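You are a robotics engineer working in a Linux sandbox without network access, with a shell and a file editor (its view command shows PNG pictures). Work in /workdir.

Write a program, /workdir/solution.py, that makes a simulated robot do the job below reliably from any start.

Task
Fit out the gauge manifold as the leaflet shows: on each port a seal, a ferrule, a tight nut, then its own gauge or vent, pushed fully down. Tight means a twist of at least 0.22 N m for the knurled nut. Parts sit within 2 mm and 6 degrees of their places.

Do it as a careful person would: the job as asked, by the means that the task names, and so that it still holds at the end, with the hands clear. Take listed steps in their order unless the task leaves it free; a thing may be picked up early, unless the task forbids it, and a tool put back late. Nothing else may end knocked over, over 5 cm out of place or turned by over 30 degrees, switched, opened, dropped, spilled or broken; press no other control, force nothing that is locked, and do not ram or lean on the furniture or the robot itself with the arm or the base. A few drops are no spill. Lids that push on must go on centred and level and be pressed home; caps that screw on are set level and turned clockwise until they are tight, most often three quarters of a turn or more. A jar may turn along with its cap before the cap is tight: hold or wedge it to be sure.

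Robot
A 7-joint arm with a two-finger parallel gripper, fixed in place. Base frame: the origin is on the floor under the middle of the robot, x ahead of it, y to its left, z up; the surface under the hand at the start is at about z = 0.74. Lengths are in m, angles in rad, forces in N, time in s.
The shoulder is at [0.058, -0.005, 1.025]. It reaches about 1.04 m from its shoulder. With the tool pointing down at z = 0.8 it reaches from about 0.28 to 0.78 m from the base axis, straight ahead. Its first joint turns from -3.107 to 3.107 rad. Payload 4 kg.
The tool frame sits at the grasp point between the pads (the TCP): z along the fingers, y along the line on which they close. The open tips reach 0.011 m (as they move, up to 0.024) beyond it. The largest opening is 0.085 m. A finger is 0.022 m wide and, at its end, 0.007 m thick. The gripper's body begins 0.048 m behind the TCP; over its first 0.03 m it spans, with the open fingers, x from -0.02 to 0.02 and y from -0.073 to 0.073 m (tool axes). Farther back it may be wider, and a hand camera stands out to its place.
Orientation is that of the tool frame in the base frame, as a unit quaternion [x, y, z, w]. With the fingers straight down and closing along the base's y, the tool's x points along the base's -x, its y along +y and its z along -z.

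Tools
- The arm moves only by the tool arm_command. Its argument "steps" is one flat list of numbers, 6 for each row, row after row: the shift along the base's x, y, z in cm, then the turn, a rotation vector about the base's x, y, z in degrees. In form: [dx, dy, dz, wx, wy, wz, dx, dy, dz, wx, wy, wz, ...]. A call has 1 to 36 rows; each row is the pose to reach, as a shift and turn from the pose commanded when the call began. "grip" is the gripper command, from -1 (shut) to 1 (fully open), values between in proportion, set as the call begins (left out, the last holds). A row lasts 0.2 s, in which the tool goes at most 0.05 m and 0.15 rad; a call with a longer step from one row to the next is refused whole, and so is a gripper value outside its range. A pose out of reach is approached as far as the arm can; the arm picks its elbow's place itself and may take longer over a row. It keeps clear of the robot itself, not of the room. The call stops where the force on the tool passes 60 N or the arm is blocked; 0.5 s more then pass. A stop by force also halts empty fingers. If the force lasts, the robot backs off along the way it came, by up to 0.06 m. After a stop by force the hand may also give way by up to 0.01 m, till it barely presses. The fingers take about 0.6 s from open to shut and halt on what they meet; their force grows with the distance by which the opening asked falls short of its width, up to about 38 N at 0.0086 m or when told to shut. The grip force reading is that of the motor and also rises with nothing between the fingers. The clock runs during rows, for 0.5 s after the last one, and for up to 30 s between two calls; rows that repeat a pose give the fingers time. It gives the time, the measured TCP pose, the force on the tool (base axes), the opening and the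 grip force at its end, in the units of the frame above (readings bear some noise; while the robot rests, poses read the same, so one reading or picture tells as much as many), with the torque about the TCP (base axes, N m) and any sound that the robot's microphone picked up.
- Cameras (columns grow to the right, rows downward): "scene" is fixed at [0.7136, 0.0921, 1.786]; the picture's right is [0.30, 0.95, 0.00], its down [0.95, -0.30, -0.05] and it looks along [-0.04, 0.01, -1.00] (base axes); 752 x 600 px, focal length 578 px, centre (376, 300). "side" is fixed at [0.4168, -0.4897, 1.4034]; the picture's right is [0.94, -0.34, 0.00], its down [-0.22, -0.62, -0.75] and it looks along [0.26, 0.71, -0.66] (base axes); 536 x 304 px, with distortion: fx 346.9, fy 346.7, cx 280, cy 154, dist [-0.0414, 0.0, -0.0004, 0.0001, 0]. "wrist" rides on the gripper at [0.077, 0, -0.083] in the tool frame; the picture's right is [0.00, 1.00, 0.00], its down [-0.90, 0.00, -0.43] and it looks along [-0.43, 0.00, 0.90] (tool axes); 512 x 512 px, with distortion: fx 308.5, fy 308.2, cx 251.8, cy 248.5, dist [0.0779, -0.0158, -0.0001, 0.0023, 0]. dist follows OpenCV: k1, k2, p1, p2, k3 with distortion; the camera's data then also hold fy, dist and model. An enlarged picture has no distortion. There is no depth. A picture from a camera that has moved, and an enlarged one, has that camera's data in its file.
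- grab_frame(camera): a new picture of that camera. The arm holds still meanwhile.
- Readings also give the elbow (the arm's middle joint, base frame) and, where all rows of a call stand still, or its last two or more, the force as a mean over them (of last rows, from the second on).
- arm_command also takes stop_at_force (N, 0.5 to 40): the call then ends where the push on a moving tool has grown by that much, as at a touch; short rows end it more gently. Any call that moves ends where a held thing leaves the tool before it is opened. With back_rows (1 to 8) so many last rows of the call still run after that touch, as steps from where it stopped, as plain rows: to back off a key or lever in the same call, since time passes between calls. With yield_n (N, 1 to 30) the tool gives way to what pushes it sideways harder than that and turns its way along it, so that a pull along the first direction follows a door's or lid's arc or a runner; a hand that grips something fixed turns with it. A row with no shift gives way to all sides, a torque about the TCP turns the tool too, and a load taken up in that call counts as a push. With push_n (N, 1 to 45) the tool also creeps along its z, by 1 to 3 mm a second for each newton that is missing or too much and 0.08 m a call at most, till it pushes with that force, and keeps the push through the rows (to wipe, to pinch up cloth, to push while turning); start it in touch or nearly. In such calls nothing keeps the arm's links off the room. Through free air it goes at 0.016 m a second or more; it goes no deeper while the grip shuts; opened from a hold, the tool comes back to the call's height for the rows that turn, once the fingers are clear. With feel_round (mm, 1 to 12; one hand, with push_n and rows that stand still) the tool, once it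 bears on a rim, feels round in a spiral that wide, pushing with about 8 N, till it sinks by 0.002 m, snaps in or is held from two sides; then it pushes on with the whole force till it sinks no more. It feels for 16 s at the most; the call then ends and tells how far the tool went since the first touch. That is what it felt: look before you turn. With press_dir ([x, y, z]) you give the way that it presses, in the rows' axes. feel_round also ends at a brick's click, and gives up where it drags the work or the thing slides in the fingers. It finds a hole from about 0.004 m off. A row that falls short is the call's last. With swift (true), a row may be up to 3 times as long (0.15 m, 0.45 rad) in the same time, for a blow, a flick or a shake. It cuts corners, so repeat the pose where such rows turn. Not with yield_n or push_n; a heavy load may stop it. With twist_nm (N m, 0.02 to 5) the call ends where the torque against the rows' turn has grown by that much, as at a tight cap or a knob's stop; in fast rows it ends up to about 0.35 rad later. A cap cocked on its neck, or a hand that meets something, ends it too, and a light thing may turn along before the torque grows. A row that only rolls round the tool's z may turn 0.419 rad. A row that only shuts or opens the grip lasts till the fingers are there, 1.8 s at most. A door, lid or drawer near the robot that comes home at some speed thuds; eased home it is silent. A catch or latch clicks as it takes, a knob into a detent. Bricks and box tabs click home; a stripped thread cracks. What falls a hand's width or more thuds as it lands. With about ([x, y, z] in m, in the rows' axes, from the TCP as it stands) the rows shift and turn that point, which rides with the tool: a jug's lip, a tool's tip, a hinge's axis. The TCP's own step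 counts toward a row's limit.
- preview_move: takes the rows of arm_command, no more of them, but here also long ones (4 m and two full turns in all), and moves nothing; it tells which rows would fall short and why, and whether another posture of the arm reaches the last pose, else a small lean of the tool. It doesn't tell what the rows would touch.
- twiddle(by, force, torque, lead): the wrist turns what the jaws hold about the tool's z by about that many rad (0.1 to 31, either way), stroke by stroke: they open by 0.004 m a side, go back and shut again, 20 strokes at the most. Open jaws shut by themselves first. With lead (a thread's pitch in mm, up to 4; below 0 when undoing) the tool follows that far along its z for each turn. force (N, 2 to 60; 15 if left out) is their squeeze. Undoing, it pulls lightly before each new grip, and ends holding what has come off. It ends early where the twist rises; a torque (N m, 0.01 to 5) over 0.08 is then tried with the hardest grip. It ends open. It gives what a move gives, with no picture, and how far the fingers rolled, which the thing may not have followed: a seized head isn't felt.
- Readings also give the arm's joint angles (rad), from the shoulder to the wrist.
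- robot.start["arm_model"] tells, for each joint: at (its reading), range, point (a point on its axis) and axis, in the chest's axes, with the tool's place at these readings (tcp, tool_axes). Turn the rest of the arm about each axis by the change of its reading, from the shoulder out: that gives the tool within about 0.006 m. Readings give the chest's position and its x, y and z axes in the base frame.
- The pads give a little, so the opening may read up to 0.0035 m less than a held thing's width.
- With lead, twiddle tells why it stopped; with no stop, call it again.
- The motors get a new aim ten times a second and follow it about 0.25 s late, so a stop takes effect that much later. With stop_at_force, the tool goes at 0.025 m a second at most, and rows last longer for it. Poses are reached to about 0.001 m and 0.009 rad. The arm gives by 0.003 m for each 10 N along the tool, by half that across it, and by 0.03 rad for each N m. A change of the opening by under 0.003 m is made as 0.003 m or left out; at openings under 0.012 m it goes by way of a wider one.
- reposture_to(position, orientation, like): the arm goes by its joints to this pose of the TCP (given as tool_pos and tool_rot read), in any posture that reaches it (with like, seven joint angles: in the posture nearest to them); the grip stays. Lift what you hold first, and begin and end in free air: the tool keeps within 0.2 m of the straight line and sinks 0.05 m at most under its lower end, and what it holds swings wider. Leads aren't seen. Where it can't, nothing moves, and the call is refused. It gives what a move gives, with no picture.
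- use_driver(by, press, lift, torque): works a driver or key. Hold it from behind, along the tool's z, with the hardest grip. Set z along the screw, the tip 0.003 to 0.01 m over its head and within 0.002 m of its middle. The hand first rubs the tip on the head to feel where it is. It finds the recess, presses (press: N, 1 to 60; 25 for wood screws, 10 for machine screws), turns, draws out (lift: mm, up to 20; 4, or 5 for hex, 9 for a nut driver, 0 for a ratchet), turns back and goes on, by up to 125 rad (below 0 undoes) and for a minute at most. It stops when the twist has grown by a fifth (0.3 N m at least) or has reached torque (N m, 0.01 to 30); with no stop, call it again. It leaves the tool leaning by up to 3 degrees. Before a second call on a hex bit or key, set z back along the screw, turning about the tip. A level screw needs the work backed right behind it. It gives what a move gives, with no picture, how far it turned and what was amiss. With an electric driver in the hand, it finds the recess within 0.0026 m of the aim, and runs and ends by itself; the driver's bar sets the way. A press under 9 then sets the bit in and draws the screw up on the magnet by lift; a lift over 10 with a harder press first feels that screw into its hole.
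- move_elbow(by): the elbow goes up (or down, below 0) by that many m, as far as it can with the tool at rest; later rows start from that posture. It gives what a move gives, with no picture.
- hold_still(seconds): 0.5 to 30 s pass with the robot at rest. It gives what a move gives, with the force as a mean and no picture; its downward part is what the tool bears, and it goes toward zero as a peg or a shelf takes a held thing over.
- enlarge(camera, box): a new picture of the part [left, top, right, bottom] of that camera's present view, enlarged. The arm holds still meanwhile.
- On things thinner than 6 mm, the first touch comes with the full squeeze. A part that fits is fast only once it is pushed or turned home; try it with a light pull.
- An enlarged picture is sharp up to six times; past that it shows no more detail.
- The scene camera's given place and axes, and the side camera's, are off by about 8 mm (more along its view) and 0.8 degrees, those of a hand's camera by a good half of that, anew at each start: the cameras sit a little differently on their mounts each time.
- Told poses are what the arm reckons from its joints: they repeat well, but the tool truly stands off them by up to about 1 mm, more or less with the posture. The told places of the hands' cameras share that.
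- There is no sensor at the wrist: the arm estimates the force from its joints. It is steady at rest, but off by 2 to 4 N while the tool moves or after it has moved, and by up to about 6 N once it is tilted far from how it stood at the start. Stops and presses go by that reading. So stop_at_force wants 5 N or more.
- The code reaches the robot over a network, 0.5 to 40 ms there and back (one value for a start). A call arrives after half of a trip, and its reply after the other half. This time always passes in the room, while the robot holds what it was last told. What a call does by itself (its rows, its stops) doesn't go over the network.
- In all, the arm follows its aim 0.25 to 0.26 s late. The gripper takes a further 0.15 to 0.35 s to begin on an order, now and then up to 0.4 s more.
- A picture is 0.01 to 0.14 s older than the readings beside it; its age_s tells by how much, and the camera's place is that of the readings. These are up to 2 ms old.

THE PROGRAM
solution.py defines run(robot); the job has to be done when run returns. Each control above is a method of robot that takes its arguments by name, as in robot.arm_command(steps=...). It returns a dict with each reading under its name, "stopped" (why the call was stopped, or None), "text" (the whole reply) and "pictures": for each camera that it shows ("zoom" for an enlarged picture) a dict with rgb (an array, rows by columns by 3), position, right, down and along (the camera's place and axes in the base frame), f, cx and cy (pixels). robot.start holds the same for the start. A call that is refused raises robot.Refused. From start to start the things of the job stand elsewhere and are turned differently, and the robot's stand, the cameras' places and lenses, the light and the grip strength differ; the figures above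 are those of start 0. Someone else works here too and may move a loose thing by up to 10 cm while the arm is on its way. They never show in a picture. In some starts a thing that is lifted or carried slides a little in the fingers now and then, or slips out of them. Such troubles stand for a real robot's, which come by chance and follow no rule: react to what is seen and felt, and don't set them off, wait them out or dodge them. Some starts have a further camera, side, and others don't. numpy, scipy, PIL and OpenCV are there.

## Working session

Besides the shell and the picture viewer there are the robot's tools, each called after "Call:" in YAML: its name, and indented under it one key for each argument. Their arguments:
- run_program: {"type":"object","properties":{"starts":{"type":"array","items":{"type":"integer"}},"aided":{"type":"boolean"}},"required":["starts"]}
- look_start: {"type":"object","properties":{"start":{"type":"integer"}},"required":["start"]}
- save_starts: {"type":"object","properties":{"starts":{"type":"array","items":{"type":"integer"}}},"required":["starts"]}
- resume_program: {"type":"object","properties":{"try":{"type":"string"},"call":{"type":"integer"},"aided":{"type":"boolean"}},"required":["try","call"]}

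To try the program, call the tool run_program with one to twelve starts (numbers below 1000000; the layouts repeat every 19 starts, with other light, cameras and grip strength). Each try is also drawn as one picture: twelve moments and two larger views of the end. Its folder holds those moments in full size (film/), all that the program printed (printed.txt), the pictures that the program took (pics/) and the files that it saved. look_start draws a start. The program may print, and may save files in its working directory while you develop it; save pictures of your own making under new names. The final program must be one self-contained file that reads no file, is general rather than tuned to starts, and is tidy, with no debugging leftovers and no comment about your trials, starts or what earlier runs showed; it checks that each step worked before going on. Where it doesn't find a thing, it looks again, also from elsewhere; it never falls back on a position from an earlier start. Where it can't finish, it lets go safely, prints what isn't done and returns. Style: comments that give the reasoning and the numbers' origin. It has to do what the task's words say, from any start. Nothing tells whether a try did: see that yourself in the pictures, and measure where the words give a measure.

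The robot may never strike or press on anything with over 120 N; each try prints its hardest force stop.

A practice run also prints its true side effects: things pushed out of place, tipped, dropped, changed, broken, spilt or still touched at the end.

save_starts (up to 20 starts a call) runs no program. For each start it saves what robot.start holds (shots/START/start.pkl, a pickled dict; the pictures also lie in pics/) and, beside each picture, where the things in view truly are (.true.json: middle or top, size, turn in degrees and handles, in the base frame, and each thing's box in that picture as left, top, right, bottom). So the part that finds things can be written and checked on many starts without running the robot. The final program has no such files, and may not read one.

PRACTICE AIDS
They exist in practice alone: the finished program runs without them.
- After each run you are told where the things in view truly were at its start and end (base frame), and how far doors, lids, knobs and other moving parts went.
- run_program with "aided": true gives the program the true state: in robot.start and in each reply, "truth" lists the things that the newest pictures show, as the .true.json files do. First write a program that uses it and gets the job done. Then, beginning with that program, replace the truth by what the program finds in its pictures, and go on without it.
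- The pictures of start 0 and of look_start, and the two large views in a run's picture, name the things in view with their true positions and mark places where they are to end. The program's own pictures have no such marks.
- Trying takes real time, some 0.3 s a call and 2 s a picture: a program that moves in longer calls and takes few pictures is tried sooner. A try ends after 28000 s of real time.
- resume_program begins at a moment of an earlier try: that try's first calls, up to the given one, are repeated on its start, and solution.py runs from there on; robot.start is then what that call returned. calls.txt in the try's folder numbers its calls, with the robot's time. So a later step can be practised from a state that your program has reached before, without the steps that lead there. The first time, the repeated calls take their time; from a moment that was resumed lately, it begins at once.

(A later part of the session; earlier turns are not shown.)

Call:
run_program:
  starts: [253,257,258,259,260,261]
  aided: true

```text
start 253: the program ran to its end; ended at 291 s after 142 calls; force stops 0; side effects: none; picture: runs/097_start253/film.png
truly, at the start (base frame, m): rubber seal middle [0.689, -0.144, 0.757], turned -88.0 degrees; brass ferrule middle [0.441, 0.326, 0.745], turned -93.0 degrees; thermal gauge middle [0.497, 0.139, 0.794], turned -160.0 degrees; rubber seal middle [0.687, -0.084, 0.757], turned -88.0 degrees; brass ferrule middle [0.529, 0.355, 0.745], turned 4.0 degrees; thermocouple gauge middle [0.457, 0.38, 0.793], turned 127.0 degrees; rubber seal middle [0.629, -0.146, 0.757], turned -88.0 degrees; brass ferrule middle [0.583, 0.217, 0.745], turned 151.0 degrees; cold cathode gauge middle [0.832, 0.526,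 0.795], turned 167.0 degrees; rubber seal middle [0.627, -0.086, 0.757], turned -88.0 degrees; brass ferrule middle [0.724, 0.374, 0.745], turned 67.0 degrees; vent fitting middle [0.479, 0.223, 0.786], turned -152.0 degrees; knurled nut middle [0.725, 0.162, 0.749], turned -108.0 degrees; knurled nut middle [0.526, -0.117, 0.749], turned 66.0 degrees; knurled nut middle [0.581, 0.033, 0.749], turned -144.0 degrees; knurled nut middle [0.673, -0.013, 0.749], turned 13.0 degrees
truly, at the end (base frame, m): rubber seal middle [0.689, -0.144, 0.757], turned -88.0 degrees; brass ferrule middle [0.441, 0.326, 0.745], turned -93.0 degrees; thermal gauge middle [0.497, 0.139, 0.794], turned -160.0 degrees; rubber seal middle [0.687, -0.084, 0.757], turned -88.0 degrees; brass ferrule middle [0.529, 0.355, 0.745], turned 4.0 degrees; thermocouple gauge middle [0.635, 0.25, 0.849], turned 141.0 degrees; rubber seal middle [0.629, -0.146, 0.757], turned -88.0 degrees; brass ferrule middle [0.583, 0.217, 0.745], turned 151.0 degrees; cold cathode gauge middle [0.635, 0.17, 0.851], turned 176.0 degrees; rubber seal middle [0.627, -0.086, 0.757], turned -88.0 degrees; brass ferrule middle [0.724, 0.374, 0.745], turned 67.0 degrees; vent fitting middle [0.479, 0.223, 0.786], turned -152.0 degrees; knurled nut middle [0.725, 0.162, 0.749], turned -108.0 degrees; knurled nut middle [0.526, -0.117, 0.749], turned 66.0 degrees; knurled nut middle [0.581, 0.033, 0.749], turned -144.0 degrees; knurled nut middle [0.673, -0.013, 0.749], turned 13.0 degrees
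Port 2, cold cathode gauge: not in its place
Port 3, thermocouple gauge: the thermocouple gauge does not go in
Port 3, thermocouple gauge: the thermocouple gauge does not go in
calls 142 wall 282

start 257: the program ran to its end; ended at 193 s after 102 calls; force stops 0; side effects: hs green lead b was pushed out of place; picture: runs/097_start257/film.png
truly, at the start (base frame, m): rubber seal middle [0.674, -0.267, 0.757], turned -77.0 degrees; brass ferrule middle [0.53, 0.326, 0.745], turned 81.0 degrees; thermal gauge middle [0.758, 0.217, 0.794], turned 149.0 degrees; rubber seal middle [0.66, -0.209, 0.757], turned -77.0 degrees; brass ferrule middle [0.596, 0.066, 0.745], turned 21.0 degrees; thermocouple gauge middle [0.476, 0.046, 0.793], turned 165.0 degrees; rubber seal middle [0.616, -0.281, 0.757], turned -77.0 degrees; brass ferrule middle [0.77, 0.057, 0.745], turned -173.0 degrees; cold cathode gauge middle [0.56, 0.138, 0.795], turned 76.0 degrees; rubber seal middle [0.602, -0.223, 0.757], turned -77.0 degrees; brass ferrule middle [0.821, 0.427, 0.745], turned -154.0 degrees; vent fitting middle [0.821, 0.364, 0.786], turned 72.0 degrees; knurled nut middle [0.548, -0.07, 0.749], turned 34.0 degrees; knurled nut middle [0.582, 0.239, 0.749], turned -29.0 degrees; knurled nut middle [0.805, -0.32, 0.749], turned 141.0 degrees; knurled nut middle [0.497, -0.186, 0.749], turned 109.0 degrees
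truly, at the end (base frame, m): rubber seal middle [0.674, -0.267, 0.757], turned -77.0 degrees; brass ferrule middle [0.53, 0.326, 0.745], turned 81.0 degrees; thermal gauge middle [0.685, 0.18, 0.85], turned 99.0 degrees; rubber seal middle [0.66, -0.209, 0.757], turned -77.0 degrees; brass ferrule middle [0.596, 0.066, 0.745], turned 21.0 degrees; thermocouple gauge middle [0.476, 0.046, 0.793], turned 165.0 degrees; rubber seal middle [0.616, -0.281, 0.757], turned -77.0 degrees; brass ferrule middle [0.77, 0.057, 0.745], turned -173.0 degrees; cold cathode gauge middle [0.56, 0.138, 0.795], turned 76.0 degrees; rubber seal middle [0.602, -0.223, 0.757], turned -77.0 degrees; brass ferrule middle [0.821, 0.427, 0.745], turned -154.0 degrees; vent fitting middle [0.772, 0.511, 0.754], turned -164.0 degrees; knurled nut middle [0.548, -0.07, 0.749], turned 34.0 degrees; knurled nut middle [0.582, 0.239, 0.749], turned -29.0 degrees; knurled nut middle [0.805, -0.32, 0.749], turned 141.0 degrees; knurled nut middle [0.497, -0.186, 0.749], turned 109.0 degrees
Port 1, vent fitting: there is no room to take the vent fitting
Port 1, vent fitting: there is no room to take the vent fitting
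Port 1, vent fitting: there is no room to take the vent fitting
Not done on port 1 from the end cap: vent fitting
calls 102 wall 200

start 258: the program ran to its end; ended at 292 s after 146 calls; force stops 0; side effects: none; picture: runs/097_start258/film.png
truly, at the start (base frame, m): rubber seal middle [0.642, -0.217, 0.757], turned -93.0 degrees; brass ferrule middle [0.629, 0.117, 0.745], turned -102.0 degrees; thermal gauge middle [0.659, 0.309, 0.794], turned 102.0 degrees; rubber seal middle [0.644, -0.157, 0.757], turned -93.0 degrees; brass ferrule middle [0.489, 0.114, 0.745], turned 121.0 degrees; thermocouple gauge middle [0.489, 0.478, 0.793], turned 53.0 degrees; rubber seal middle [0.582, -0.214, 0.757], turned -93.0 degrees; brass ferrule middle [0.396, 0.302, 0.745], turned 70.0 degrees; cold cathode gauge middle [0.458, 0.312, 0.795], turned -94.0 degrees; rubber seal middle [0.585, -0.154, 0.757], turned -93.0 degrees; brass ferrule middle [0.466, -0.004, 0.745], turned 132.0 degrees; vent fitting middle [0.785, 0.376, 0.786], turned 1.0 degrees; knurled nut middle [0.52, -0.074, 0.749], turned -10.0 degrees; knurled nut middle [0.563, 0.292, 0.749], turned 34.0 degrees; knurled nut middle [0.481, 0.246, 0.749], turned -174.0 degrees; knurled nut middle [0.481, -0.185, 0.749], turned -20.0 degrees
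truly, at the end (base frame, m): rubber seal middle [0.642, -0.217, 0.757], turned -93.0 degrees; brass ferrule middle [0.629, 0.117, 0.745], turned -102.0 degrees; thermal gauge middle [0.659, 0.309, 0.794], turned 102.0 degrees; rubber seal middle [0.644, -0.157, 0.757], turned -93.0 degrees; brass ferrule middle [0.489, 0.114, 0.745], turned 121.0 degrees; thermocouple gauge middle [0.585, 0.15, 0.849], turned 168.0 degrees; rubber seal middle [0.582, -0.214, 0.757], turned -93.0 degrees; brass ferrule middle [0.396, 0.302, 0.745], turned 70.0 degrees; cold cathode gauge middle [0.458, 0.312, 0.795], turned -94.0 degrees; rubber seal middle [0.585, -0.154, 0.757], turned -93.0 degrees; brass ferrule middle [0.466, -0.004, 0.745], turned 132.0 degrees; vent fitting middle [0.585, -0.01, 0.842], turned 59.0 degrees; knurled nut middle [0.52, -0.074, 0.749], turned -10.0 degrees; knurled nut middle [0.563, 0.292, 0.749], turned 34.0 degrees; knurled nut middle [0.481, 0.246, 0.749], turned -174.0 degrees; knurled nut middle [0.481, -0.185, 0.749], turned -20.0 degrees
calls 146 wall 293

start 259: the program ran to its end; ended at 376 s after 206 calls; force stops 0; side effects: vm vent on the floor; picture: runs/097_start259/film.png
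truly, at the start (base frame, m): rubber seal middle [0.729, -0.082, 0.757], turned -74.0 degrees; brass ferrule middle [0.543, 0.226, 0.745], turned -26.0 degrees; thermal gauge middle [0.398, 0.524, 0.76], turned -121.0 degrees; rubber seal middle [0.712, -0.024, 0.757], turned -74.0 degrees; brass ferrule middle [0.695, 0.172, 0.745], turned 153.0 degrees; thermocouple gauge middle [0.373, 0.459, 0.793], turned -63.0 degrees; rubber seal middle [0.671, -0.098, 0.757], turned -74.0 degrees; brass ferrule middle [0.667, 0.41, 0.745], turned 112.0 degrees; cold cathode gauge middle [0.476, 0.417, 0.765], turned -116.0 degrees; rubber seal middle [0.655, -0.04, 0.757], turned -74.0 degrees; brass ferrule middle [0.455, 0.185, 0.745], turned 35.0 degrees; vent fitting middle [0.344, 0.621, 0.754], turned -162.0 degrees; knurled nut middle [0.517, 0.043, 0.749], turned -105.0 degrees; knurled nut middle [0.411, 0.349, 0.749], turned -148.0 degrees; knurled nut middle [0.651, 0.093, 0.749], turned -177.0 degrees; knurled nut middle [0.436, -0.048, 0.749], turned -61.0 degrees
truly, at the end (base frame, m): rubber seal middle [0.729, -0.082, 0.757], turned -74.0 degrees; brass ferrule middle [0.543, 0.226, 0.745], turned -26.0 degrees; thermal gauge middle [0.585, 0.38, 0.85], turned -147.0 degrees; rubber seal middle [0.712, -0.024, 0.757], turned -74.0 degrees; brass ferrule middle [0.695, 0.172, 0.745], turned 153.0 degrees; thermocouple gauge middle [0.373, 0.459, 0.793], turned -63.0 degrees; rubber seal middle [0.671, -0.098, 0.757], turned -74.0 degrees; brass ferrule middle [0.667, 0.41, 0.745], turned 112.0 degrees; cold cathode gauge middle [0.476, 0.417, 0.765], turned -116.0 degrees; rubber seal middle [0.655, -0.04, 0.757], turned -74.0 degrees; brass ferrule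 middle [0.455, 0.185, 0.745], turned 35.0 degrees; vent fitting middle [-0.031, 1.123, 0.014], turned -141.0 degrees; knurled nut middle [0.517, 0.043, 0.749], turned -105.0 degrees; knurled nut middle [0.411, 0.349, 0.749], turned -148.0 degrees; knurled nut middle [0.651, 0.093, 0.749], turned -177.0 degrees; knurled nut middle [0.436, -0.048, 0.749], turned -61.0 degrees
Port 1, vent fitting: not in its place
Port 1, vent fitting: no loose vent fitting is to be seen
Port 1, vent fitting: not in its place
Port 1, vent fitting: no loose vent fitting is to be seen
Port 1, vent fitting: not in its place
Port 1, vent fitting: no loose vent fitting is to be seen
Not done on port 1 from the end cap: vent fitting
calls 206 wall 359

start 260: the program ran to its end; ended at 235 s after 118 calls; force stops 0; side effects: none; picture: runs/097_start260/film.png
truly, at the start (base frame, m): rubber seal middle [0.734, -0.182, 0.757], turned -113.0 degrees; brass ferrule middle [0.585, 0.008, 0.745], turned -151.0 degrees; thermal gauge middle [0.589, 0.123, 0.794], turned 118.0 degrees; rubber seal middle [0.758, -0.127, 0.757], turned -113.0 degrees; brass ferrule middle [0.773, 0.217, 0.745], turned -120.0 degrees; thermocouple gauge middle [0.571, 0.254, 0.793], turned 16.0 degrees; rubber seal middle [0.679, -0.159, 0.757], turned -113.0 degrees; brass ferrule middle [0.526, 0.128, 0.745], turned -133.0 degrees; cold cathode gauge middle [0.776, 0.462, 0.795], turned -6.0 degrees; rubber seal middle [0.703, -0.103, 0.757], turned -113.0 degrees; brass ferrule middle [0.549, 0.479, 0.745], turned -141.0 degrees; vent fitting middle [0.576, 0.41, 0.786], turned 172.0 degrees; knurled nut middle [0.767, 0.321, 0.749], turned 138.0 degrees; knurled nut middle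 [0.771, 0.005, 0.749], turned -141.0 degrees; knurled nut middle [0.56, -0.064, 0.749], turned -141.0 degrees; knurled nut middle [0.75, 0.111, 0.749], turned -48.0 degrees
truly, at the end (base frame, m): rubber seal middle [0.734, -0.182, 0.757], turned -113.0 degrees; brass ferrule middle [0.585, 0.008, 0.745], turned -151.0 degrees; thermal gauge middle [0.589, 0.123, 0.794], turned 118.0 degrees; rubber seal middle [0.758, -0.127, 0.757], turned -113.0 degrees; brass ferrule middle [0.773, 0.217, 0.745], turned -120.0 degrees; thermocouple gauge middle [0.571, 0.254, 0.793], turned 16.0 degrees; rubber seal middle [0.679, -0.159, 0.757], turned -113.0 degrees; brass ferrule middle [0.526, 0.128, 0.745], turned -133.0 degrees; cold cathode gauge middle [0.685, 0.12, 0.851], turned 129.0 degrees; rubber seal middle [0.703, -0.103, 0.757], turned -113.0 degrees; brass ferrule middle [0.549, 0.479, 0.745], turned -141.0 degrees; vent fitting middle [0.685, 0.04, 0.842], turned 167.0 degrees; knurled nut middle [0.767, 0.321, 0.749], turned 138.0 degrees; knurled nut middle [0.771, 0.005, 0.749], turned -141.0 degrees; knurled nut middle [0.56, -0.064, 0.749], turned -141.0 degrees; knurled nut middle [0.75, 0.111, 0.749], turned -48.0 degrees
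Port 2, cold cathode gauge: not in its place
Port 2, cold cathode gauge: the arm fell short
Port 1, vent fitting: the arm fell short
calls 118 wall 225

start 261: the program ran to its end; ended at 204 s after 112 calls; force stops 0; side effects: none; picture: runs/097_start261/film.png
truly, at the start (base frame, m): rubber seal middle [0.627, -0.187, 0.757], turned -93.0 degrees; brass ferrule middle [0.568, 0.089, 0.745], turned 124.0 degrees; thermal gauge middle [0.545, 0.254, 0.794], turned -43.0 degrees; rubber seal middle [0.63, -0.127, 0.757], turned -93.0 degrees; brass ferrule middle [0.519, 0.056, 0.745], turned 5.0 degrees; thermocouple gauge middle [0.558, 0.423, 0.793], turned -57.0 degrees; rubber seal middle [0.567, -0.184, 0.757], turned -93.0 degrees; brass ferrule middle [0.581, 0.349, 0.745], turned -104.0 degrees; cold cathode gauge middle [0.749, 0.149, 0.795], turned -83.0 degrees; rubber seal middle [0.57, -0.124, 0.757], turned -93.0 degrees; brass ferrule middle [0.854, 0.237, 0.745], turned -164.0 degrees; vent fitting middle [0.639, 0.261, 0.786], turned 131.0 degrees; knurled nut middle [0.493, -0.151, 0.749], turned 15.0 degrees; knurled nut middle [0.47, -0.275, 0.749], turned 122.0 degrees; knurled nut middle [0.75, -0.144, 0.749], turned 36.0 degrees; knurled nut middle [0.561, -0.261, 0.749], turned -123.0 degrees
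truly, at the end (base frame, m): rubber seal middle [0.627, -0.187, 0.757], turned -93.0 degrees; brass ferrule middle [0.568, 0.089, 0.745], turned 124.0 degrees; thermal gauge middle [0.545, 0.254, 0.794], turned -43.0 degrees; rubber seal middle [0.63, -0.127, 0.757], turned -93.0 degrees; brass ferrule middle [0.519, 0.056, 0.745], turned 5.0 degrees; thermocouple gauge middle [0.685, 0.1, 0.849], turned -72.0 degrees; rubber seal middle [0.567, -0.184, 0.757], turned -93.0 degrees; brass ferrule middle [0.581, 0.349, 0.745], turned -104.0 degrees; cold cathode gauge middle [0.749, 0.149, 0.795], turned -83.0 degrees; rubber seal middle [0.57, -0.124, 0.757], turned -93.0 degrees; brass ferrule middle [0.854, 0.237, 0.745], turned -164.0 degrees; vent fitting middle [0.685, -0.06, 0.842], turned 124.0 degrees; knurled nut middle [0.493, -0.151, 0.749], turned 15.0 degrees; knurled nut middle [0.47, -0.275, 0.749], turned 122.0 degrees; knurled nut middle [0.75, -0.144, 0.749], turned 36.0 degrees; knurled nut middle [0.561, -0.261, 0.749], turned -123.0 degrees
Port 1, vent fitting: stopped in row 9: the held thing left the tool; the commanded pose is now the measured one
calls 112 wall 201
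```

```bash
cd /workdir; cat dev/lg.sh; grep -n -i -E "TEST DROP|LIES|way round|Port |HOOK" runs/097_start259/printed.txt | head -40; grep -n -i -E "TEST DROP|LIES|way round|Port |HOOK" runs/097_start253/printed.txt | head -30;  grep -n -i -E "TEST DROP|LIES|way round|Port |HOOK" runs/097_start260/printed.txt | head -30
```

```text
#!/bin/bash
# lg.sh RUN a b [width]
awk -v a=$2 -v b=$3 '{n=substr($1,2,length($1)-2)+0; if(n>=a&&n<=b) print}' /workdir/runs/$1/log.txt | grep -v "\] travel\|\] things\|\] stroke" | cut -c1-${4:-200}
1:Port 1, vent fitting: not in its place
2:Port 1, vent fitting: no loose vent fitting is to be seen
3:Port 1, vent fitting: not in its place
4:Port 1, vent fitting: no loose vent fitting is to be seen
5:Port 1, vent fitting: not in its place
6:Port 1, vent fitting: no loose vent fitting is to be seen
7:Not done on port 1 from the end cap: vent fitting
1:Port 2, cold cathode gauge: not in its place
2:Port 3, thermocouple gauge: the thermocouple gauge does not go in
3:Port 3, thermocouple gauge: the thermocouple gauge does not go in
1:Port 2, cold cathode gauge: not in its place
2:Port 2, cold cathode gauge: the arm fell short
3:Port 1, vent fitting: the arm fell short
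```

View /workdir/runs/097_start259/film.png

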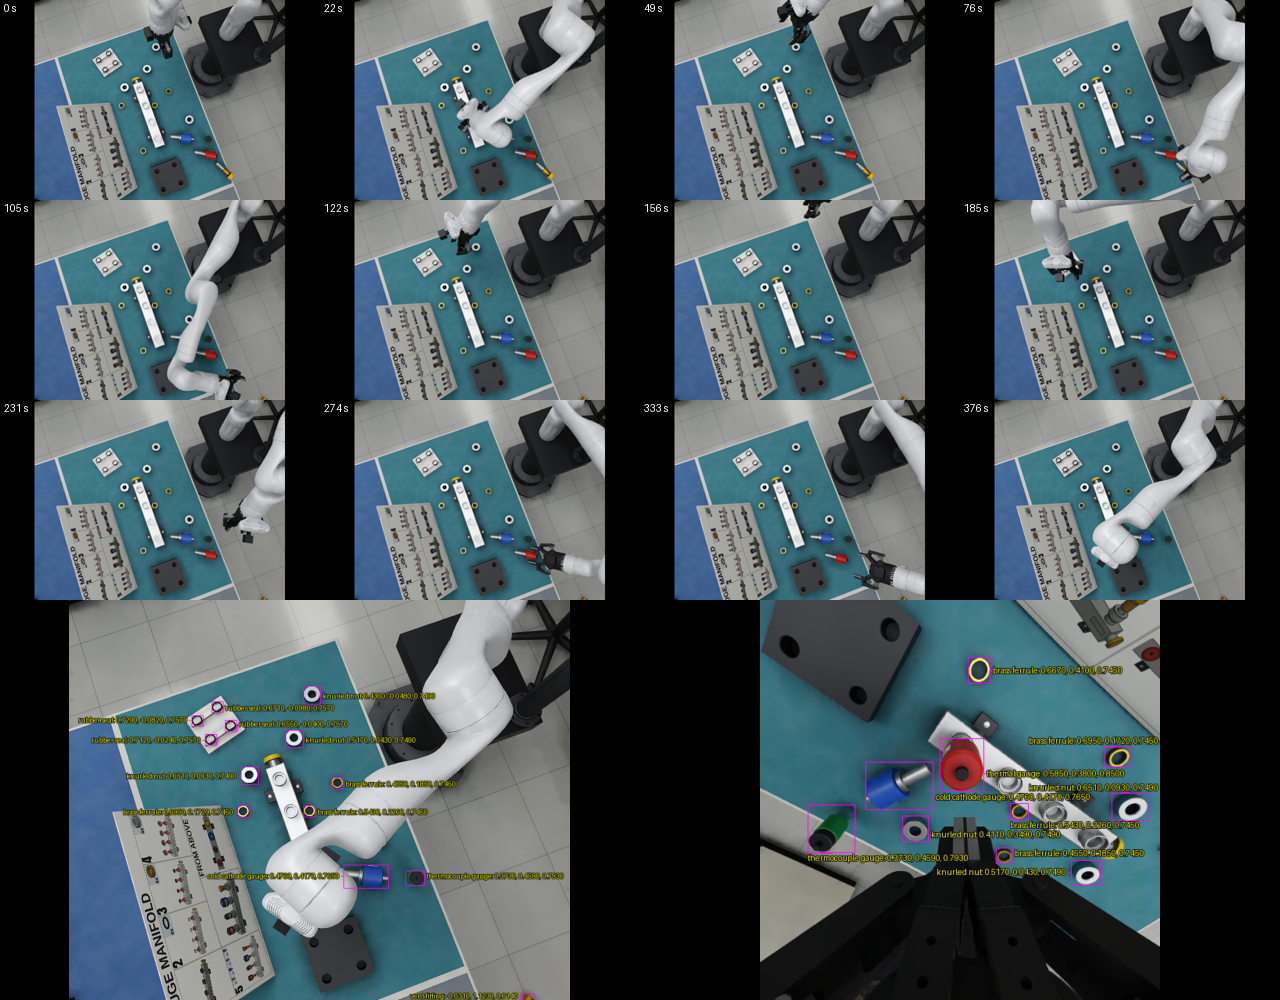

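```bash
cd /workdir; for s in 259 253 260 257; do echo == $s; grep -n -E "TEST DROP|LIES|way round|TROUBLE|Port " runs/097_start$s/log.txt | cut -c1-220 | head -24; done
```

```text
== 259
40:[51] TEST DROP vent fitting [0.42   0.2565 0.    ] 0.7299
43:[59] LIES [ 0.8642  0.614  -0.726 ] 1.127 84
75:[87] TROUBLE no loose vent fitting is to be seen
108:[117] TROUBLE no loose vent fitting is to be seen
142:[149] TROUBLE no loose vent fitting is to be seen
153:[161] TEST DROP thermal gauge [0.42   0.0386 0.    ] 0.8349
155:[168] way round [(array([0.5156, 0.7117, 0.76  ]), 2.14), (array([0.5124, 0.7532, 0.76  ]), 0.57)]
157:[169] LIES [0.4524 0.0656 0.02  ] 0.8466 90
160:[171] way round [(array([0.5153, 0.7121, 0.76  ]), 2.19), (array([0.5255, 0.7584, 0.76  ]), 0.66)]
165:[173] way round [(array([0.5153, 0.7125, 0.76  ]), 2.09), (array([0.5107, 0.7532, 0.76  ]), 0.95)]
== 253
38:[44] TEST DROP cold cathode gauge [0.42   0.0129 0.    ] 0.8442
41:[52] LIES [ 0.3064 -0.1638  0.0547] 0.9013 0
81:[88] HOOK TROUBLE stopped in row 9: the held thing left the tool; the commanded pose is now the measured one
98:[104] TROUBLE the thermocouple gauge does not go in
106:[111] TROUBLE the thermocouple gauge does not go in
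== 260
29:[41] TEST DROP cold cathode gauge [0.42   0.0815 0.    ] 0.7947
32:[49] LIES [0.4155 0.1972 0.0248] 0.717 90
55:[65] TROUBLE the arm fell short
75:[88] TEST DROP vent fitting [0.42   0.0754 0.    ] 0.7988
77:[95] way round [(array([0.5928, 0.6018, 0.7535]), 2.32), (array([0.5418, 0.6524, 0.7535]), 1.03)]
79:[96] LIES [0.4406 0.0912 0.0138] 0.8033 84
83:[98] way round [(array([0.5918, 0.6014, 0.7535]), 2.42), (array([0.5406, 0.6524, 0.7535]), 0.99)]
93:[104] TROUBLE the arm fell short
== 257
31:[43] TEST DROP vent fitting [ 0.42   -0.0853  0.    ] 0.8565
33:[50] way round [(array([0.7697, 0.5105, 0.7533]), 2.25), (array([0.7463, 0.5784, 0.7533]), 1.02)]
35:[51] LIES [ 0.451  -0.0879  0.014 ] 0.8764 84
38:[53] way round [(array([0.7709, 0.5111, 0.7533]), 2.29), (array([0.7458, 0.5787, 0.7533]), 1.06)]
40:[53] TROUBLE there is no room to take the vent fitting
42:[55] way round [(array([0.7681, 0.5103, 0.7533]), 2.25), (array([0.7429, 0.5775, 0.7533]), 0.87)]
45:[57] way round [(array([0.7701, 0.5103, 0.7533]), 2.21), (array([0.7467, 0.5784, 0.7533]), 0.98)]
47:[57] TROUBLE there is no room to take the vent fitting
49:[59] way round [(array([0.7696, 0.5105, 0.7533]), 2.22), (array([0.7467, 0.5785, 0.7533]), 0.89)]
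52:[61] way round [(array([0.7697, 0.5106, 0.7533]), 2.3), (array([0.7438, 0.5776, 0.7533]), 1.01)]
54:[61] TROUBLE there is no room to take the vent fitting
56:[63] way round [(array([0.7679, 0.5101, 0.7533]), 2.24), (array([0.7439, 0.5776, 0.7533]), 0.93)]
66:[73] TEST DROP thermal gauge [ 0.42   -0.0281  0.    ] 0.8097
68:[80] way round [(array([0.7694, 0.5103, 0.7533]), 1.99), (array([0.7451, 0.5779, 0.7533]), 1.0)]
69:[80] way round [(array([0.6483, 0.5213, 0.76  ]), 2.3), (array([0.6076, 0.5532, 0.76  ]), 0.8)]
71:[81] LIES [0.4611 0.0351 0.02  ] 0.7864 90
75:[83] way round [(array([0.6482, 0.5209, 0.76  ]), 2.36), (array([0.6174, 0.5453, 0.76  ]), 1.72)]
```

```bash
cd /workdir; sed -n 1,430p dev/src/f_job.py
```

```text
# --------------------------------------------------------------------------------------- job

TABLE = 0.74                   # as the task gives it; the calibration refines it
TOUCH = 7                      # N; the force reading is off by up to 4 N in motion
# The height of each part's foot over its port's foot when it is home; the nut's is before it is turned.
SEAT = {SEAL: 13 * MM, FERRULE: 17 * MM, NUT: 17 * MM, **dict.fromkeys(GAUGES, 0.0)}
SEAL_DROP = 8 * MM             # the seal is let go with the tips just over the rim, and falls in
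# At this opening the seal's own spring holds it, with 2 N; from 21 mm on it falls out. Squeezed much
# slimmer than the port's 20 mm bore, it would land on its two ends only, and might roll over.
SEAL_GRIP = 17.5 * MM
NUT_HOME = 12 * MM
TIGHTEN = "tightening"
STEPS = [(SEAL, FERRULE, NUT, TIGHTEN, gauge) for gauge in GAUGES]
PITCH = 1.4 * MM
PATIENCE = 7200                # s; no step is begun after that. The job takes a sixth of it.
# Views for the calibration: the first of two ports, distance, yaw and tilt in degrees.
CALIBRATION_VIEWS = ((2, 0.33, 0, 25), (2, 0.2, 0, 25), (2, 0.2, 90, 20), (1, 0.2, -90, 20), (1, 0.21, -30, 0),
                     (0, 0.2, 45, 40))
# Where a search looks, in the manifold's frame, and its yaw in degrees: each bit of mat shows twice.
SEARCH_VIEWS = ((0, -0.06, 0), (-0.25, 0.03, 0), (0.3, 0.03, 0), (0, 0.15, 0), (0.2, 0.28, 0), (-0.2, 0.28, 0),
                (-0.15, -0.1, 60), (0.15, -0.1, -60), (0.42, -0.1, 0), (0.38, 0.25, 0), (0, 0.3, 0),
                (-0.36, 0.2, 0), (-0.38, -0.1, 0))


def name_of(step):
    return step if step is TIGHTEN else step.name


class Fitter:
    """Does the job, step by step. `held` is the part in the fingers, `hold` the tool's pose in its frame."""

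    def __init__(self, robot):
        self.robot = robot
        self.arm = Arm(robot)
        self.bench = None
        self.held = self.hold = None
        self.done = set()     # (step, port), once it is checked
        self.missing = 0      # how many parts the last search left unaccounted for
        self.in_vain = []     # the place of each fallen ring that was not there, or could not be taken
        self.retreat = None   # while the hand is down at something: the two poses that lead back up

    # ---- getting about

    def spheres(self):
        return loaded(self.arm.width, self.held, self.hold)

    def go_home(self, azimuth):
        """Puts the elbow up, over the table's near edge, with the camera looking straight down."""
        place = np.append(SHOULDER[:2] + 0.45 * turn(UP * azimuth)[:2, 0], 1.1)
        self.arm.reposture(Pose(place, attitude(azimuth, 25 * DEG)))

    def unwind(self, joints):
        """Goes home if the arm has wound up one of these joints; the elbow's usual swing is 1.1 rad."""
        arm = self.arm
        if np.abs(arm.joints - posture(arm.pose))[joints].max() > 1.3:
            log('unwind', arm.joints.round(2), posture(arm.pose).round(2)) #DEV
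            arm.move(raised(arm.pose, self.spheres(), self.bench.table + 0.25))
            self.go_home(bearing(self.bench.manifold.p))

    def travel(self, goal, **options):
        """Goes to the goal over the top of everything, as low as leaves 15 mm of room."""
        arm, spheres = self.arm, self.spheres()
        for height in CRUISE + np.array([0, 0.03, 0.06, 0.1, 0.15, 0.2]):
            a, b = (raised(pose, spheres, self.bench.table + height - 2 * MM) for pose in (arm.pose, goal))
            across = [between(a, b, share) for share in np.linspace(0, 1, 30)]
            if (self.bench.clearance(np.array([pose(spheres[0]) for pose in across]), spheres[1]).min() > 15 * MM
                    and min(lowest(pose, spheres) for pose in across) > self.bench.table + CRUISE - 8 * MM):
                break
        else:
            raise Trouble("no free way")
        rows = rows_between(a, b, between)
        if np.linalg.norm(a.p - arm.pose.p) > MM:
            rows = rows_between(arm.pose, a, straight) + rows
        if np.linalg.norm(b.p - goal.p) > MM:
            rows += rows_between(b, goal, straight)
        self.expect_free(arm.follow(rows, **options))
        log('travel', height, 'err', (arm.pose.p - goal.p) * 1000, 'q', arm.joints.round(2), posture(goal).round(2)) #DEV

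    @staticmethod
    def expect_free(stopped):
        if stopped:
            raise Trouble(stopped)

    def descend(self, goal, slow=8 * MM, pace=MM, force=TOUCH):
        """Goes straight to the goal, the last stretch at `pace` a row; tells whether it touched."""
        arm = self.arm
        length = max(np.linalg.norm(goal.p - arm.pose.p), MM)
        left = np.append(np.arange(length - 3 * MM, slow, -3 * MM), np.arange(min(slow, length - pace), 0, -pace))
        stopped = arm.follow([straight(goal, arm.pose, rest / length) for rest in left] + [goal], stop_at_force=force)
        log('descend', (arm.pose.p - goal.p) * 1000, np.array(arm.reply['ft_force']), stopped or '') #DEV
        return stopped

    def bear_on(self, top, yaw):
        """Presses with the shut fingers where a top should be; gives how much higher they bear."""
        goal = Pose(top + UP * tip_length(0), attitude(yaw))
        above = goal.shifted(UP * 0.04)
        self.travel(above, grip=-1)
        self.retreat = [above, raised(above, self.spheres(), self.bench.table + CRUISE)]
        self.descend(goal.shifted(-UP * 6 * MM), slow=0.024, pace=1.5 * MM, force=15)
        return self.arm.pose.p[2] - goal.p[2]

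    # ---- finding things

    def view_from(self, target, distance, yaw, tilt):
        """Aims the camera at the target, with less tilt where the wrist would be too straight."""
        self.unwind(joints=[0])   # a view close to the base can swing the first joint half a turn round
        poses = [raised(camera_pose(target, distance, bearing(target) + yaw * DEG, (tilt - less) * DEG),
                        self.spheres(), self.bench.table + CRUISE) for less in range(0, 31, 5)]
        self.travel(next((pose for pose in poses if strain(pose) < 0.7), poses[0]))

    def look_about(self, point):
        """Aims a little short of the point, since the fingers hide the near part of the picture."""
        short = point - 0.04 * unit((point - SHOULDER) * [1, 1, 0])
        self.view_from(np.append(short[:2], self.bench.table), 0.34, 0, 22)
        self.bench.update(self.arm.look())

    def find_bench(self):
        """The scene camera tells where to look first; the hand camera has the last word."""
        hint = find_manifold(View(self.robot.start["pictures"]["scene"]), TABLE)
        for azimuth in ([bearing(hint.p)] if hint else []) + list(np.array([0, -40, 40, -80, 80, -20, 20]) * DEG):
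            self.go_home(azimuth)
            manifold = find_manifold(self.arm.look(), TABLE)
            if manifold:
                self.bench = Bench(manifold)
                return
        raise Trouble("the manifold is not to be seen")

    def calibrate(self):
        """Finds the camera's true place on the hand, and the manifold's, from the ports seen from
        several sides. Only bearings count: a ring's size is a poor measure of its distance."""
        shots = []
        for first, distance, yaw, tilt in CALIBRATION_VIEWS:
            rims = np.array(self.bench.ports) + UP * PORT.height
            self.view_from(rims[first:first + 2].mean(0), distance, yaw, tilt)
            shots += [(port, self.arm.look(rims[port], 0.034)) for port in (first, first + 1)]

        def sighting(port, view, x, step, count, depths):
            view.camera = view.told * Pose(x[:3], turn(x[3:6]))
            foot = Pose.level(x[6:9], x[9])(PORT_FEET[port])
            u, v, ray = sight_lines(view, foot + UP * PORT.height)
            ways = [slide(u, step, count), slide(v, step, count), slide(ray, 6 * MM, depths)]
            pose, _ = fit_shape(view, PORT, Pose.level(foot), ways if depths else ways[:2])
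            return port, view.told, view.camera.local(pose(UP * PORT.height)), np.array([u, v])

        def misses(x, table):   # in units of what is to be expected: 0.2 mm, and the task's 5 mm and 0.5 degrees
            rims = Pose.level(x[6:9], x[9])(PORT_FEET + UP * PORT.height)
            mount = Pose(x[:3], turn(x[3:6]))
            off = [across @ ((told * mount)(seen) - rims[port]) for port, told, seen, across in sightings]
            return np.concatenate([np.ravel(off) / (0.2 * MM), x[:3] / (5 * MM), x[3:6] / 0.008,
                                   [(x[8] - table) / (0.02 * MM)]])

        # The unknowns x are the camera's shift and turn, and the manifold's place and yaw.
        # The camera's height on the hand and the table's height pass for each other. The task gives
        # the latter roughly; a touch then gives it as the arm reckons it, which may be 1 mm off.
        x = np.concatenate([self.arm.mount, self.bench.manifold.p, [self.bench.manifold.yaw]])
        for rough, search in ((True, (0.6 * MM, 28, 2)), (False, (0.3 * MM, 4, 0))):
            table = TABLE if rough else self.feel_table(Pose.level(x[6:9], x[9]))
            sightings = [sighting(port, view, x, *search) for port, view in shots]
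            x = least_squares(misses, x, x_scale=MM, loss="soft_l1", args=[table]).x
        log('cal', (x * 1000).round(2), 'miss', (misses(x, table)[:-7] * 0.2).round(1)) #DEV
        self.arm.mount, self.bench = x[:6], Bench(Pose.level(x[6:9], x[9]))
        return np.median(np.abs(misses(x, table)[:-7])) < 2

    def feel_table(self, manifold):
        """The table's height, by a touch on the bar between the middle ports, closing along it."""
        top = manifold(UP * BAR_TOP)
        height = self.bear_on(top, bearing(top) + wrap(2 * (manifold.yaw + np.pi / 2 - bearing(top))) / 2)
        self.withdraw()
        self.arm.grip(FULL_OPENING)   # shut fingers hide the middle of the picture
        log('touch', height * 1000) #DEV
        return manifold.p[2] + height if abs(height) < 3 * MM else TABLE

    def survey(self):
        """Looks over the whole mat, for the furniture and the loose parts."""
        bench, views = self.bench, []
        for y in (0, 0.1, -0.1):   # much is white and square, but only the seals' board has ridges
            self.view_from(bench.manifold([-0.25, y, 0]), 0.46, 0, 36)
            views.append(self.arm.look())
            board, _ = find_square(views[-1:], BOARD_LOOK, bench.manifold * Pose.level([-0.28, 0, 0]))
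            board, score = fit_ridges(self.arm.look(board.p, 0.08), board)
            if score > CLEAR:
                bench.board = board
                break
        for x, distance, tilt in ((0, 0.5, 32), (0.3, 0.46, 36)):
            self.view_from(bench.manifold([x, 0, 0]), distance, 0, tilt)
            views.append(self.arm.look())
        rack, score = find_square(views[-2:], RACK_LOOK, bench.manifold * Pose.level([0.3, 0, 0]))
        bench.rack = rack if score > 0.4 else None
        log('rack', score, rack.p) #DEV
        leaflet, score = find_leaflet(views, bench.manifold * Pose.level([0, -0.22, 0], np.pi))
        bench.leaflet = leaflet if score > 0.4 else None
        log('leaflet', score, leaflet.p, leaflet.yaw / DEG) #DEV
        for view in views:
            bench.update(view)
        spots = bench.manifold(lattice(np.arange(-0.3, 0.4, 0.02), np.arange(0.08, 0.25, 0.02), [0]))
        bench.spots = np.array([spot for spot in spots if 0.42 < gap(spot, SHOULDER) < 0.68
                                and any(view.share(MAT, spot + circle(0.06)).mean() > 0.8 for view in views)])

    def search(self):
        """Looks from one side after another till all parts are accounted for: one that is not seen
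        is also an obstacle that is not seen."""
        bench = self.bench
        for x, y, yaw in SEARCH_VIEWS:
            if bench.missing():
                self.view_from(bench.manifold([x, y, 0]), 0.36, yaw, 22)
                view = self.arm.look()
                bench.update(view)
                for guess in bench.glimpses(view)[:2]:
                    if not bench.loose(guess.shape):
                        log('glimpse', guess.shape.name, guess.middle) #DEV
                        self.confirm(guess)
            for thing in (thing for shape in GAUGES for thing in bench.loose(shape) if thing.score < SURE):
                self.confirm(thing)
        for shape in RINGS:
            if shape in bench.missing():
                bench.things += self.find_stray(shape)
        self.missing = len(bench.missing())
        log('search', [s.name for s in bench.missing()], [(t.shape.name, t.middle) for t in bench.things if t.askew]) #DEV

    def confirm(self, thing):
        """Finds a gauge anew from straight above: at a slant, a standing one can pass for one that
        lies with its stem in the same place. Where its colours don't stand out, its edges decide."""
        shape, bench = thing.shape, self.bench
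        bench.things = [other for other in bench.things if other is not thing]
        self.look_about(thing.middle)
        if not bench.loose(shape):
            view = self.arm.look(thing.middle, 0.1)
            feet = [thing.pose.p] if thing.upright else [thing.pose.p, thing.middle]
            fits = [fit_shape(view, shape, resting(shape, foot, bench.table), sideways(MM, 30)) for foot in feet]
            if not thing.upright:
                fits.append(fit_shape(view, shape, thing.pose, on_table(MM, 6, 2 * DEG, 4)))
            pose, score = max(fits, key=lambda fit: fit[1])
            log('confirm', shape.name, thing.middle, thing.upright, [(p.p, round(float(s), 2)) for p, s in fits]) #DEV
            dbg(view, shape, pose, 1.0, thing.pose) #DEV
            if score > CLEAR and bench.clearance(part_corners(shape, pose)) > -8 * MM:   # a nut is round too
                bench.things.append(Thing(shape, pose))
        for found in bench.loose(shape):
            found.score = max(found.score, SURE)

    def find_stray(self, shape):
        """A ring that lies askew is known only by its colour and size. Gives the first such patch
        that shows from two sides, or else any, in a list."""
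        bench, earlier = self.bench, []
        for x, y, yaw in SEARCH_VIEWS:
            self.view_from(bench.manifold([x, y, 0]), 0.36, yaw, 22)
            strays = [stray for tile in self.arm.tiles() for stray in bench.strays(tile, shape)
                      if self.tries_at(stray.middle) < 2]
            for stray in strays:
                if any(gap(stray.middle, other.middle) < 0.015 for other in earlier):
                    return [stray]
            earlier += strays
        return earlier[:1]

    # ---- taking a part

    def seat(self, shape, port):
        return Pose.level(self.bench.ports[port] + UP * (SEAT[shape] + SEAL_DROP * (shape is SEAL)))

    def hover_over(self, shape, seat, ignore, near):
        """Goes over the part that is best taken (or the one `near` a point), and looks whether
        all is still as it was. Gives the plan for it."""
        arm, bench = self.arm, self.bench
        for looks in range(6):
            things = [thing for thing in bench.loose(shape) if not thing.askew]
            if not things:
                break
            if near is not None:
                things = [min(things, key=lambda thing: gap(thing.middle, near))]
            plan = best_plan(bench, things, seat, ignore, arm.pose)
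            if plan is None:
                raise NoRoom(f"there is no room to take the {shape.name}")
            log('plan', shape.name, plan.thing.middle, 'tilt', plan.tilt / DEG, 'higher', plan.higher * 1000, 'room', plan.pick.room * 1000, plan.put.room * 1000, 'cost', plan.cost) #DEV
            if looks and gap(plan.pick.hover.p, arm.pose.p) < 0.03:
                return plan
            self.travel(plan.pick.hover, grip=arm.grip_value(open_width(shape) + 0.02))
            bench.update(arm.look())
            if shape in GAUGES and not looks and plan.thing in bench.things:   # it was not seen anew
                log('unseen', shape.name) #DEV
                self.confirm(plan.thing)
        raise Trouble(f"the {shape.name} does not stay where it is seen")

    def measure(self, thing):
        """Measures a loose part closely."""
        shape = thing.shape
        view = self.arm.look(thing.middle, shape.radius + shape.height / 2 + 0.008)
        ways = sideways(0.5 * MM, 10) if thing.upright else on_table(0.8 * MM, 5, 2 * DEG, 3)
        pose, score = fit_shape(view, shape, thing.pose, ways)
        log('measure', shape.name, pose.p, (pose.p - thing.pose.p) * 1000, score, fit_gauge(view, shape, pose, MM, 1)[1] if shape in GAUGES else '') #DEV
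        dbg(view, shape, pose, 1.0, thing.pose) #DEV
        if score < CLEAR or (shape is NUT and upended(view, pose)):
            self.doubt(thing)
            raise Trouble(f"the {shape.name} does not lie as it seemed to")
        thing.pose = pose

    def doubt(self, thing):
        """A gauge is struck off, to be found anew. A ring counts as askew, unless its place turns out bare."""
        thing.askew = True
        if thing.shape in GAUGES:
            self.bench.things.remove(thing)

    def take(self, shape, seat, ignore=(), near=None):
        """Picks a part up in such a way that it can be set down at `seat`."""
        arm = self.arm
        plan = self.hover_over(shape, seat, ignore, near)
        thing, pick = plan.thing, plan.pick
        hold = thing.pose.inverse() * pick.goal
        # A ring behind the manifold is measured from straight above, before the hand goes down.
        hidden = shape in RINGS and not self.bench.in_sight(thing, pick.above(CAMERA))
        if hidden:
            log('hidden') #DEV
            self.view_from(thing.middle, 0.19, 0, 20)
            self.measure(thing)
            self.travel(pick.hover)
        rows = rows_between(arm.pose, pick.hover, between) + rows_between(pick.hover, pick.above, straight, 0.025)
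        self.expect_free(arm.follow(rows, grip=arm.grip_value(open_width(shape))))
        self.retreat = [pick.above, pick.hover]
        if not hidden:
            self.measure(thing)
        goal = thing.pose * hold
        above = self.retreat[0] = pick.above.shifted(goal.p - pick.goal.p)
        if self.descend(goal, slow=4 * MM) and np.linalg.norm(arm.pose.p - goal.p) > 2 * MM:
            self.doubt(thing)
            raise Trouble(f"the fingers met something on the way to the {shape.name}")
        # Only where the tips can reach under a seal's foot is its own spring enough to hold it.
        if self.bench.on_ridge(thing):
            arm.grip(arm.grip(SEAL_GRIP))   # the gripper misses its aim by up to 2 mm, and would go on in mid-air
        else:
            arm.grip(shut_width(shape) - 9 * MM)   # 9 mm short gives the full force
        log('grip', arm.width, arm.reply['gripper_force'], np.array(arm.reply['ft_force'])) #DEV
        self.held, self.hold = shape, thing.pose.inverse() * arm.pose
        if not self.holding():
            self.doubt(thing)
            raise Trouble(f"the fingers missed the {shape.name}")
        self.bench.things.remove(thing)
        if gap(above.p, goal.p) > MM:
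            arm.move(above, 2.5 * MM)
            log('drawn in', (arm.pose.p - above.p) * 1000, arm.reply['stopped']) #DEV
        self.withdraw()

    def holding(self):
        """The pads give by up to 3.5 mm. A seal shows only in the motor's force, which idles at 0.2 N."""
        if self.held is SEAL:
            return self.arm.width > 2 * SEAL.height and self.arm.squeeze > 0.45
        return self.held is not None and -4.5 * MM < self.arm.width - shut_width(self.held) < 2.5 * MM

    def withdraw(self):
        """Goes back the way it came down."""
        (above, hover), self.retreat = self.retreat, None
        self.expect_free(self.arm.follow(rows_between(self.arm.pose, above, straight, 0.015)
                                         + rows_between(above, hover, straight, 0.03)))

    def check_hold(self):
        """Measures how the part sits in the fingers: it may have slid, or turned about their line."""
        arm, shape = self.arm, self.held
        if not self.holding():
            raise Trouble(f"the {shape.name} has slipped out")
        part = arm.pose * self.hold.inverse()
        view = arm.look(part(UP * shape.height / 2), shape.radius + shape.height / 2 + 0.01)
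        across = arm.pose.R[:, 1]
        ahead = unit(np.cross(across, part.axis))
        centred = part.p - across * (across @ (part.p - arm.pose.p))
        part = Pose(centred, np.array([ahead, across, np.cross(ahead, across)]).T)
        _, up, ray = sight_lines(view, part(UP * shape.height))
        if shape is SEAL:   # it can't have slid far down without falling out
            stretch = np.array([1, arm.width / (2 * shape.radius), 1])
            ways = [slide(ahead, 0.4 * MM, 12), slide(across, 0.4 * MM, 3)]
        else:
            stretch, ways = 1.0, [slide(up, 0.4 * MM, 18), slide(across, 0.4 * MM, 3), slide(ray, 2 * MM, 3)]
        pose, score = fit_shape(view, shape, part, ways, stretch)
        # Seen along its axis, a part looks much the same when it is pitched; that takes clear proof.
        pitched, better = fit_shape(view, shape, part, ways + [swing(across, 2.5 * DEG, 5)], stretch)
        log('hold', shape.name, 'w', arm.width, (part.local(pose.p) * 1000).round(2), score, '|', (part.local(pitched.p) * 1000).round(2), 'pitch', np.degrees(np.arcsin(pitched.axis @ ahead)), better, 'tilt', np.arcsin(arm.pose.R[2, 0]) / DEG, true_hold(shape, part)) #DEV
        if better > 1.15 * score:
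            pose = pitched
        dbg(view, shape, pose, stretch, part) #DEV
        self.hold = pose.inverse() * arm.pose

    # ---- setting a part down

    def look_over(self, hover):
        """Stands back from a port, so that the camera looks down on it past the fingers."""
        back = hover.shifted(0.04 * unit(np.cross(hover.R[:, 1], UP)))
        self.travel(raised(back, self.spheres(), self.bench.table + CRUISE))

    def port_offset(self, port):
        """Where the port seems to be from here, less where it is: the arm's error in this posture."""
        arm, fitted = self.arm, self.bench.fitted[port]
        shape = NUT if NUT in fitted else PORT
        known = Pose.level(self.bench.ports[port] + UP * NUT_HOME * (shape is NUT))
        view = arm.look(known(UP * shape.height), 0.03)
        view.cover(part_corners(self.held, arm.pose * self.hold.inverse()))
        if FERRULE in fitted and shape is PORT:
            view.cover(part_corners(FERRULE, self.seat(FERRULE, port)))
        pose, score = fit_shape(view, shape, known, sideways(0.4 * MM, 5))
        log('port', port, shape.name, (pose.p - known.p) * 1000, score) #DEV
        dbg(view, shape, pose, 1.0, known) #DEV
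        if score < CLEAR and self.held in RINGS:   # a gauge in the hand may hide the port, but a ring never does
            fitted.append(self.held)
            raise NoRoom(f"a {self.held.name} seems to have fallen onto the port")
        return pose.p - known.p if score > CLEAR else np.zeros(3)

    def approach(self, seat, ignore):
        approach = best_approach(self.bench, Thing(self.held, seat), self.hold, ignore, self.arm.pose)
        if approach is None:
            raise NoRoom(f"there is no room to set the {self.held.name} down")
        return approach

    def come_down(self, approach):
        arm = self.arm
        self.expect_free(arm.follow(rows_between(arm.pose, approach.hover, between)
                                    + rows_between(approach.hover, approach.above, straight, 0.02)))
        self.retreat = [approach.above, approach.hover]

    def let_go(self):
        """The fingers open a little first, and guide the part as it settles.
        The gripper makes a step of under 3 mm only by way of a wider opening."""
        self.arm.grip(self.arm.width + 3.5 * MM)
        self.arm.grip(open_width(self.held))
        self.held = None
        self.withdraw()

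    def press_in(self, goal):
        """Lowers the held part to its place. A ring that lands on the rim stays 3 mm high, and then
        feels for the hole. A gauge need only be 10 mm into its nut: let go, it lines itself up."""
        arm, gauge = self.arm, self.held in GAUGES
        # Going on past its place by 3 mm, the arm's give presses it with 10 N.
        self.descend(goal.shifted(-UP * 3 * MM), slow=0.04 if gauge else 0.012, pace=1.5 * MM if gauge else MM)
        log('short', (arm.pose.p[2] - goal.p[2]) * 1000) #DEV
```

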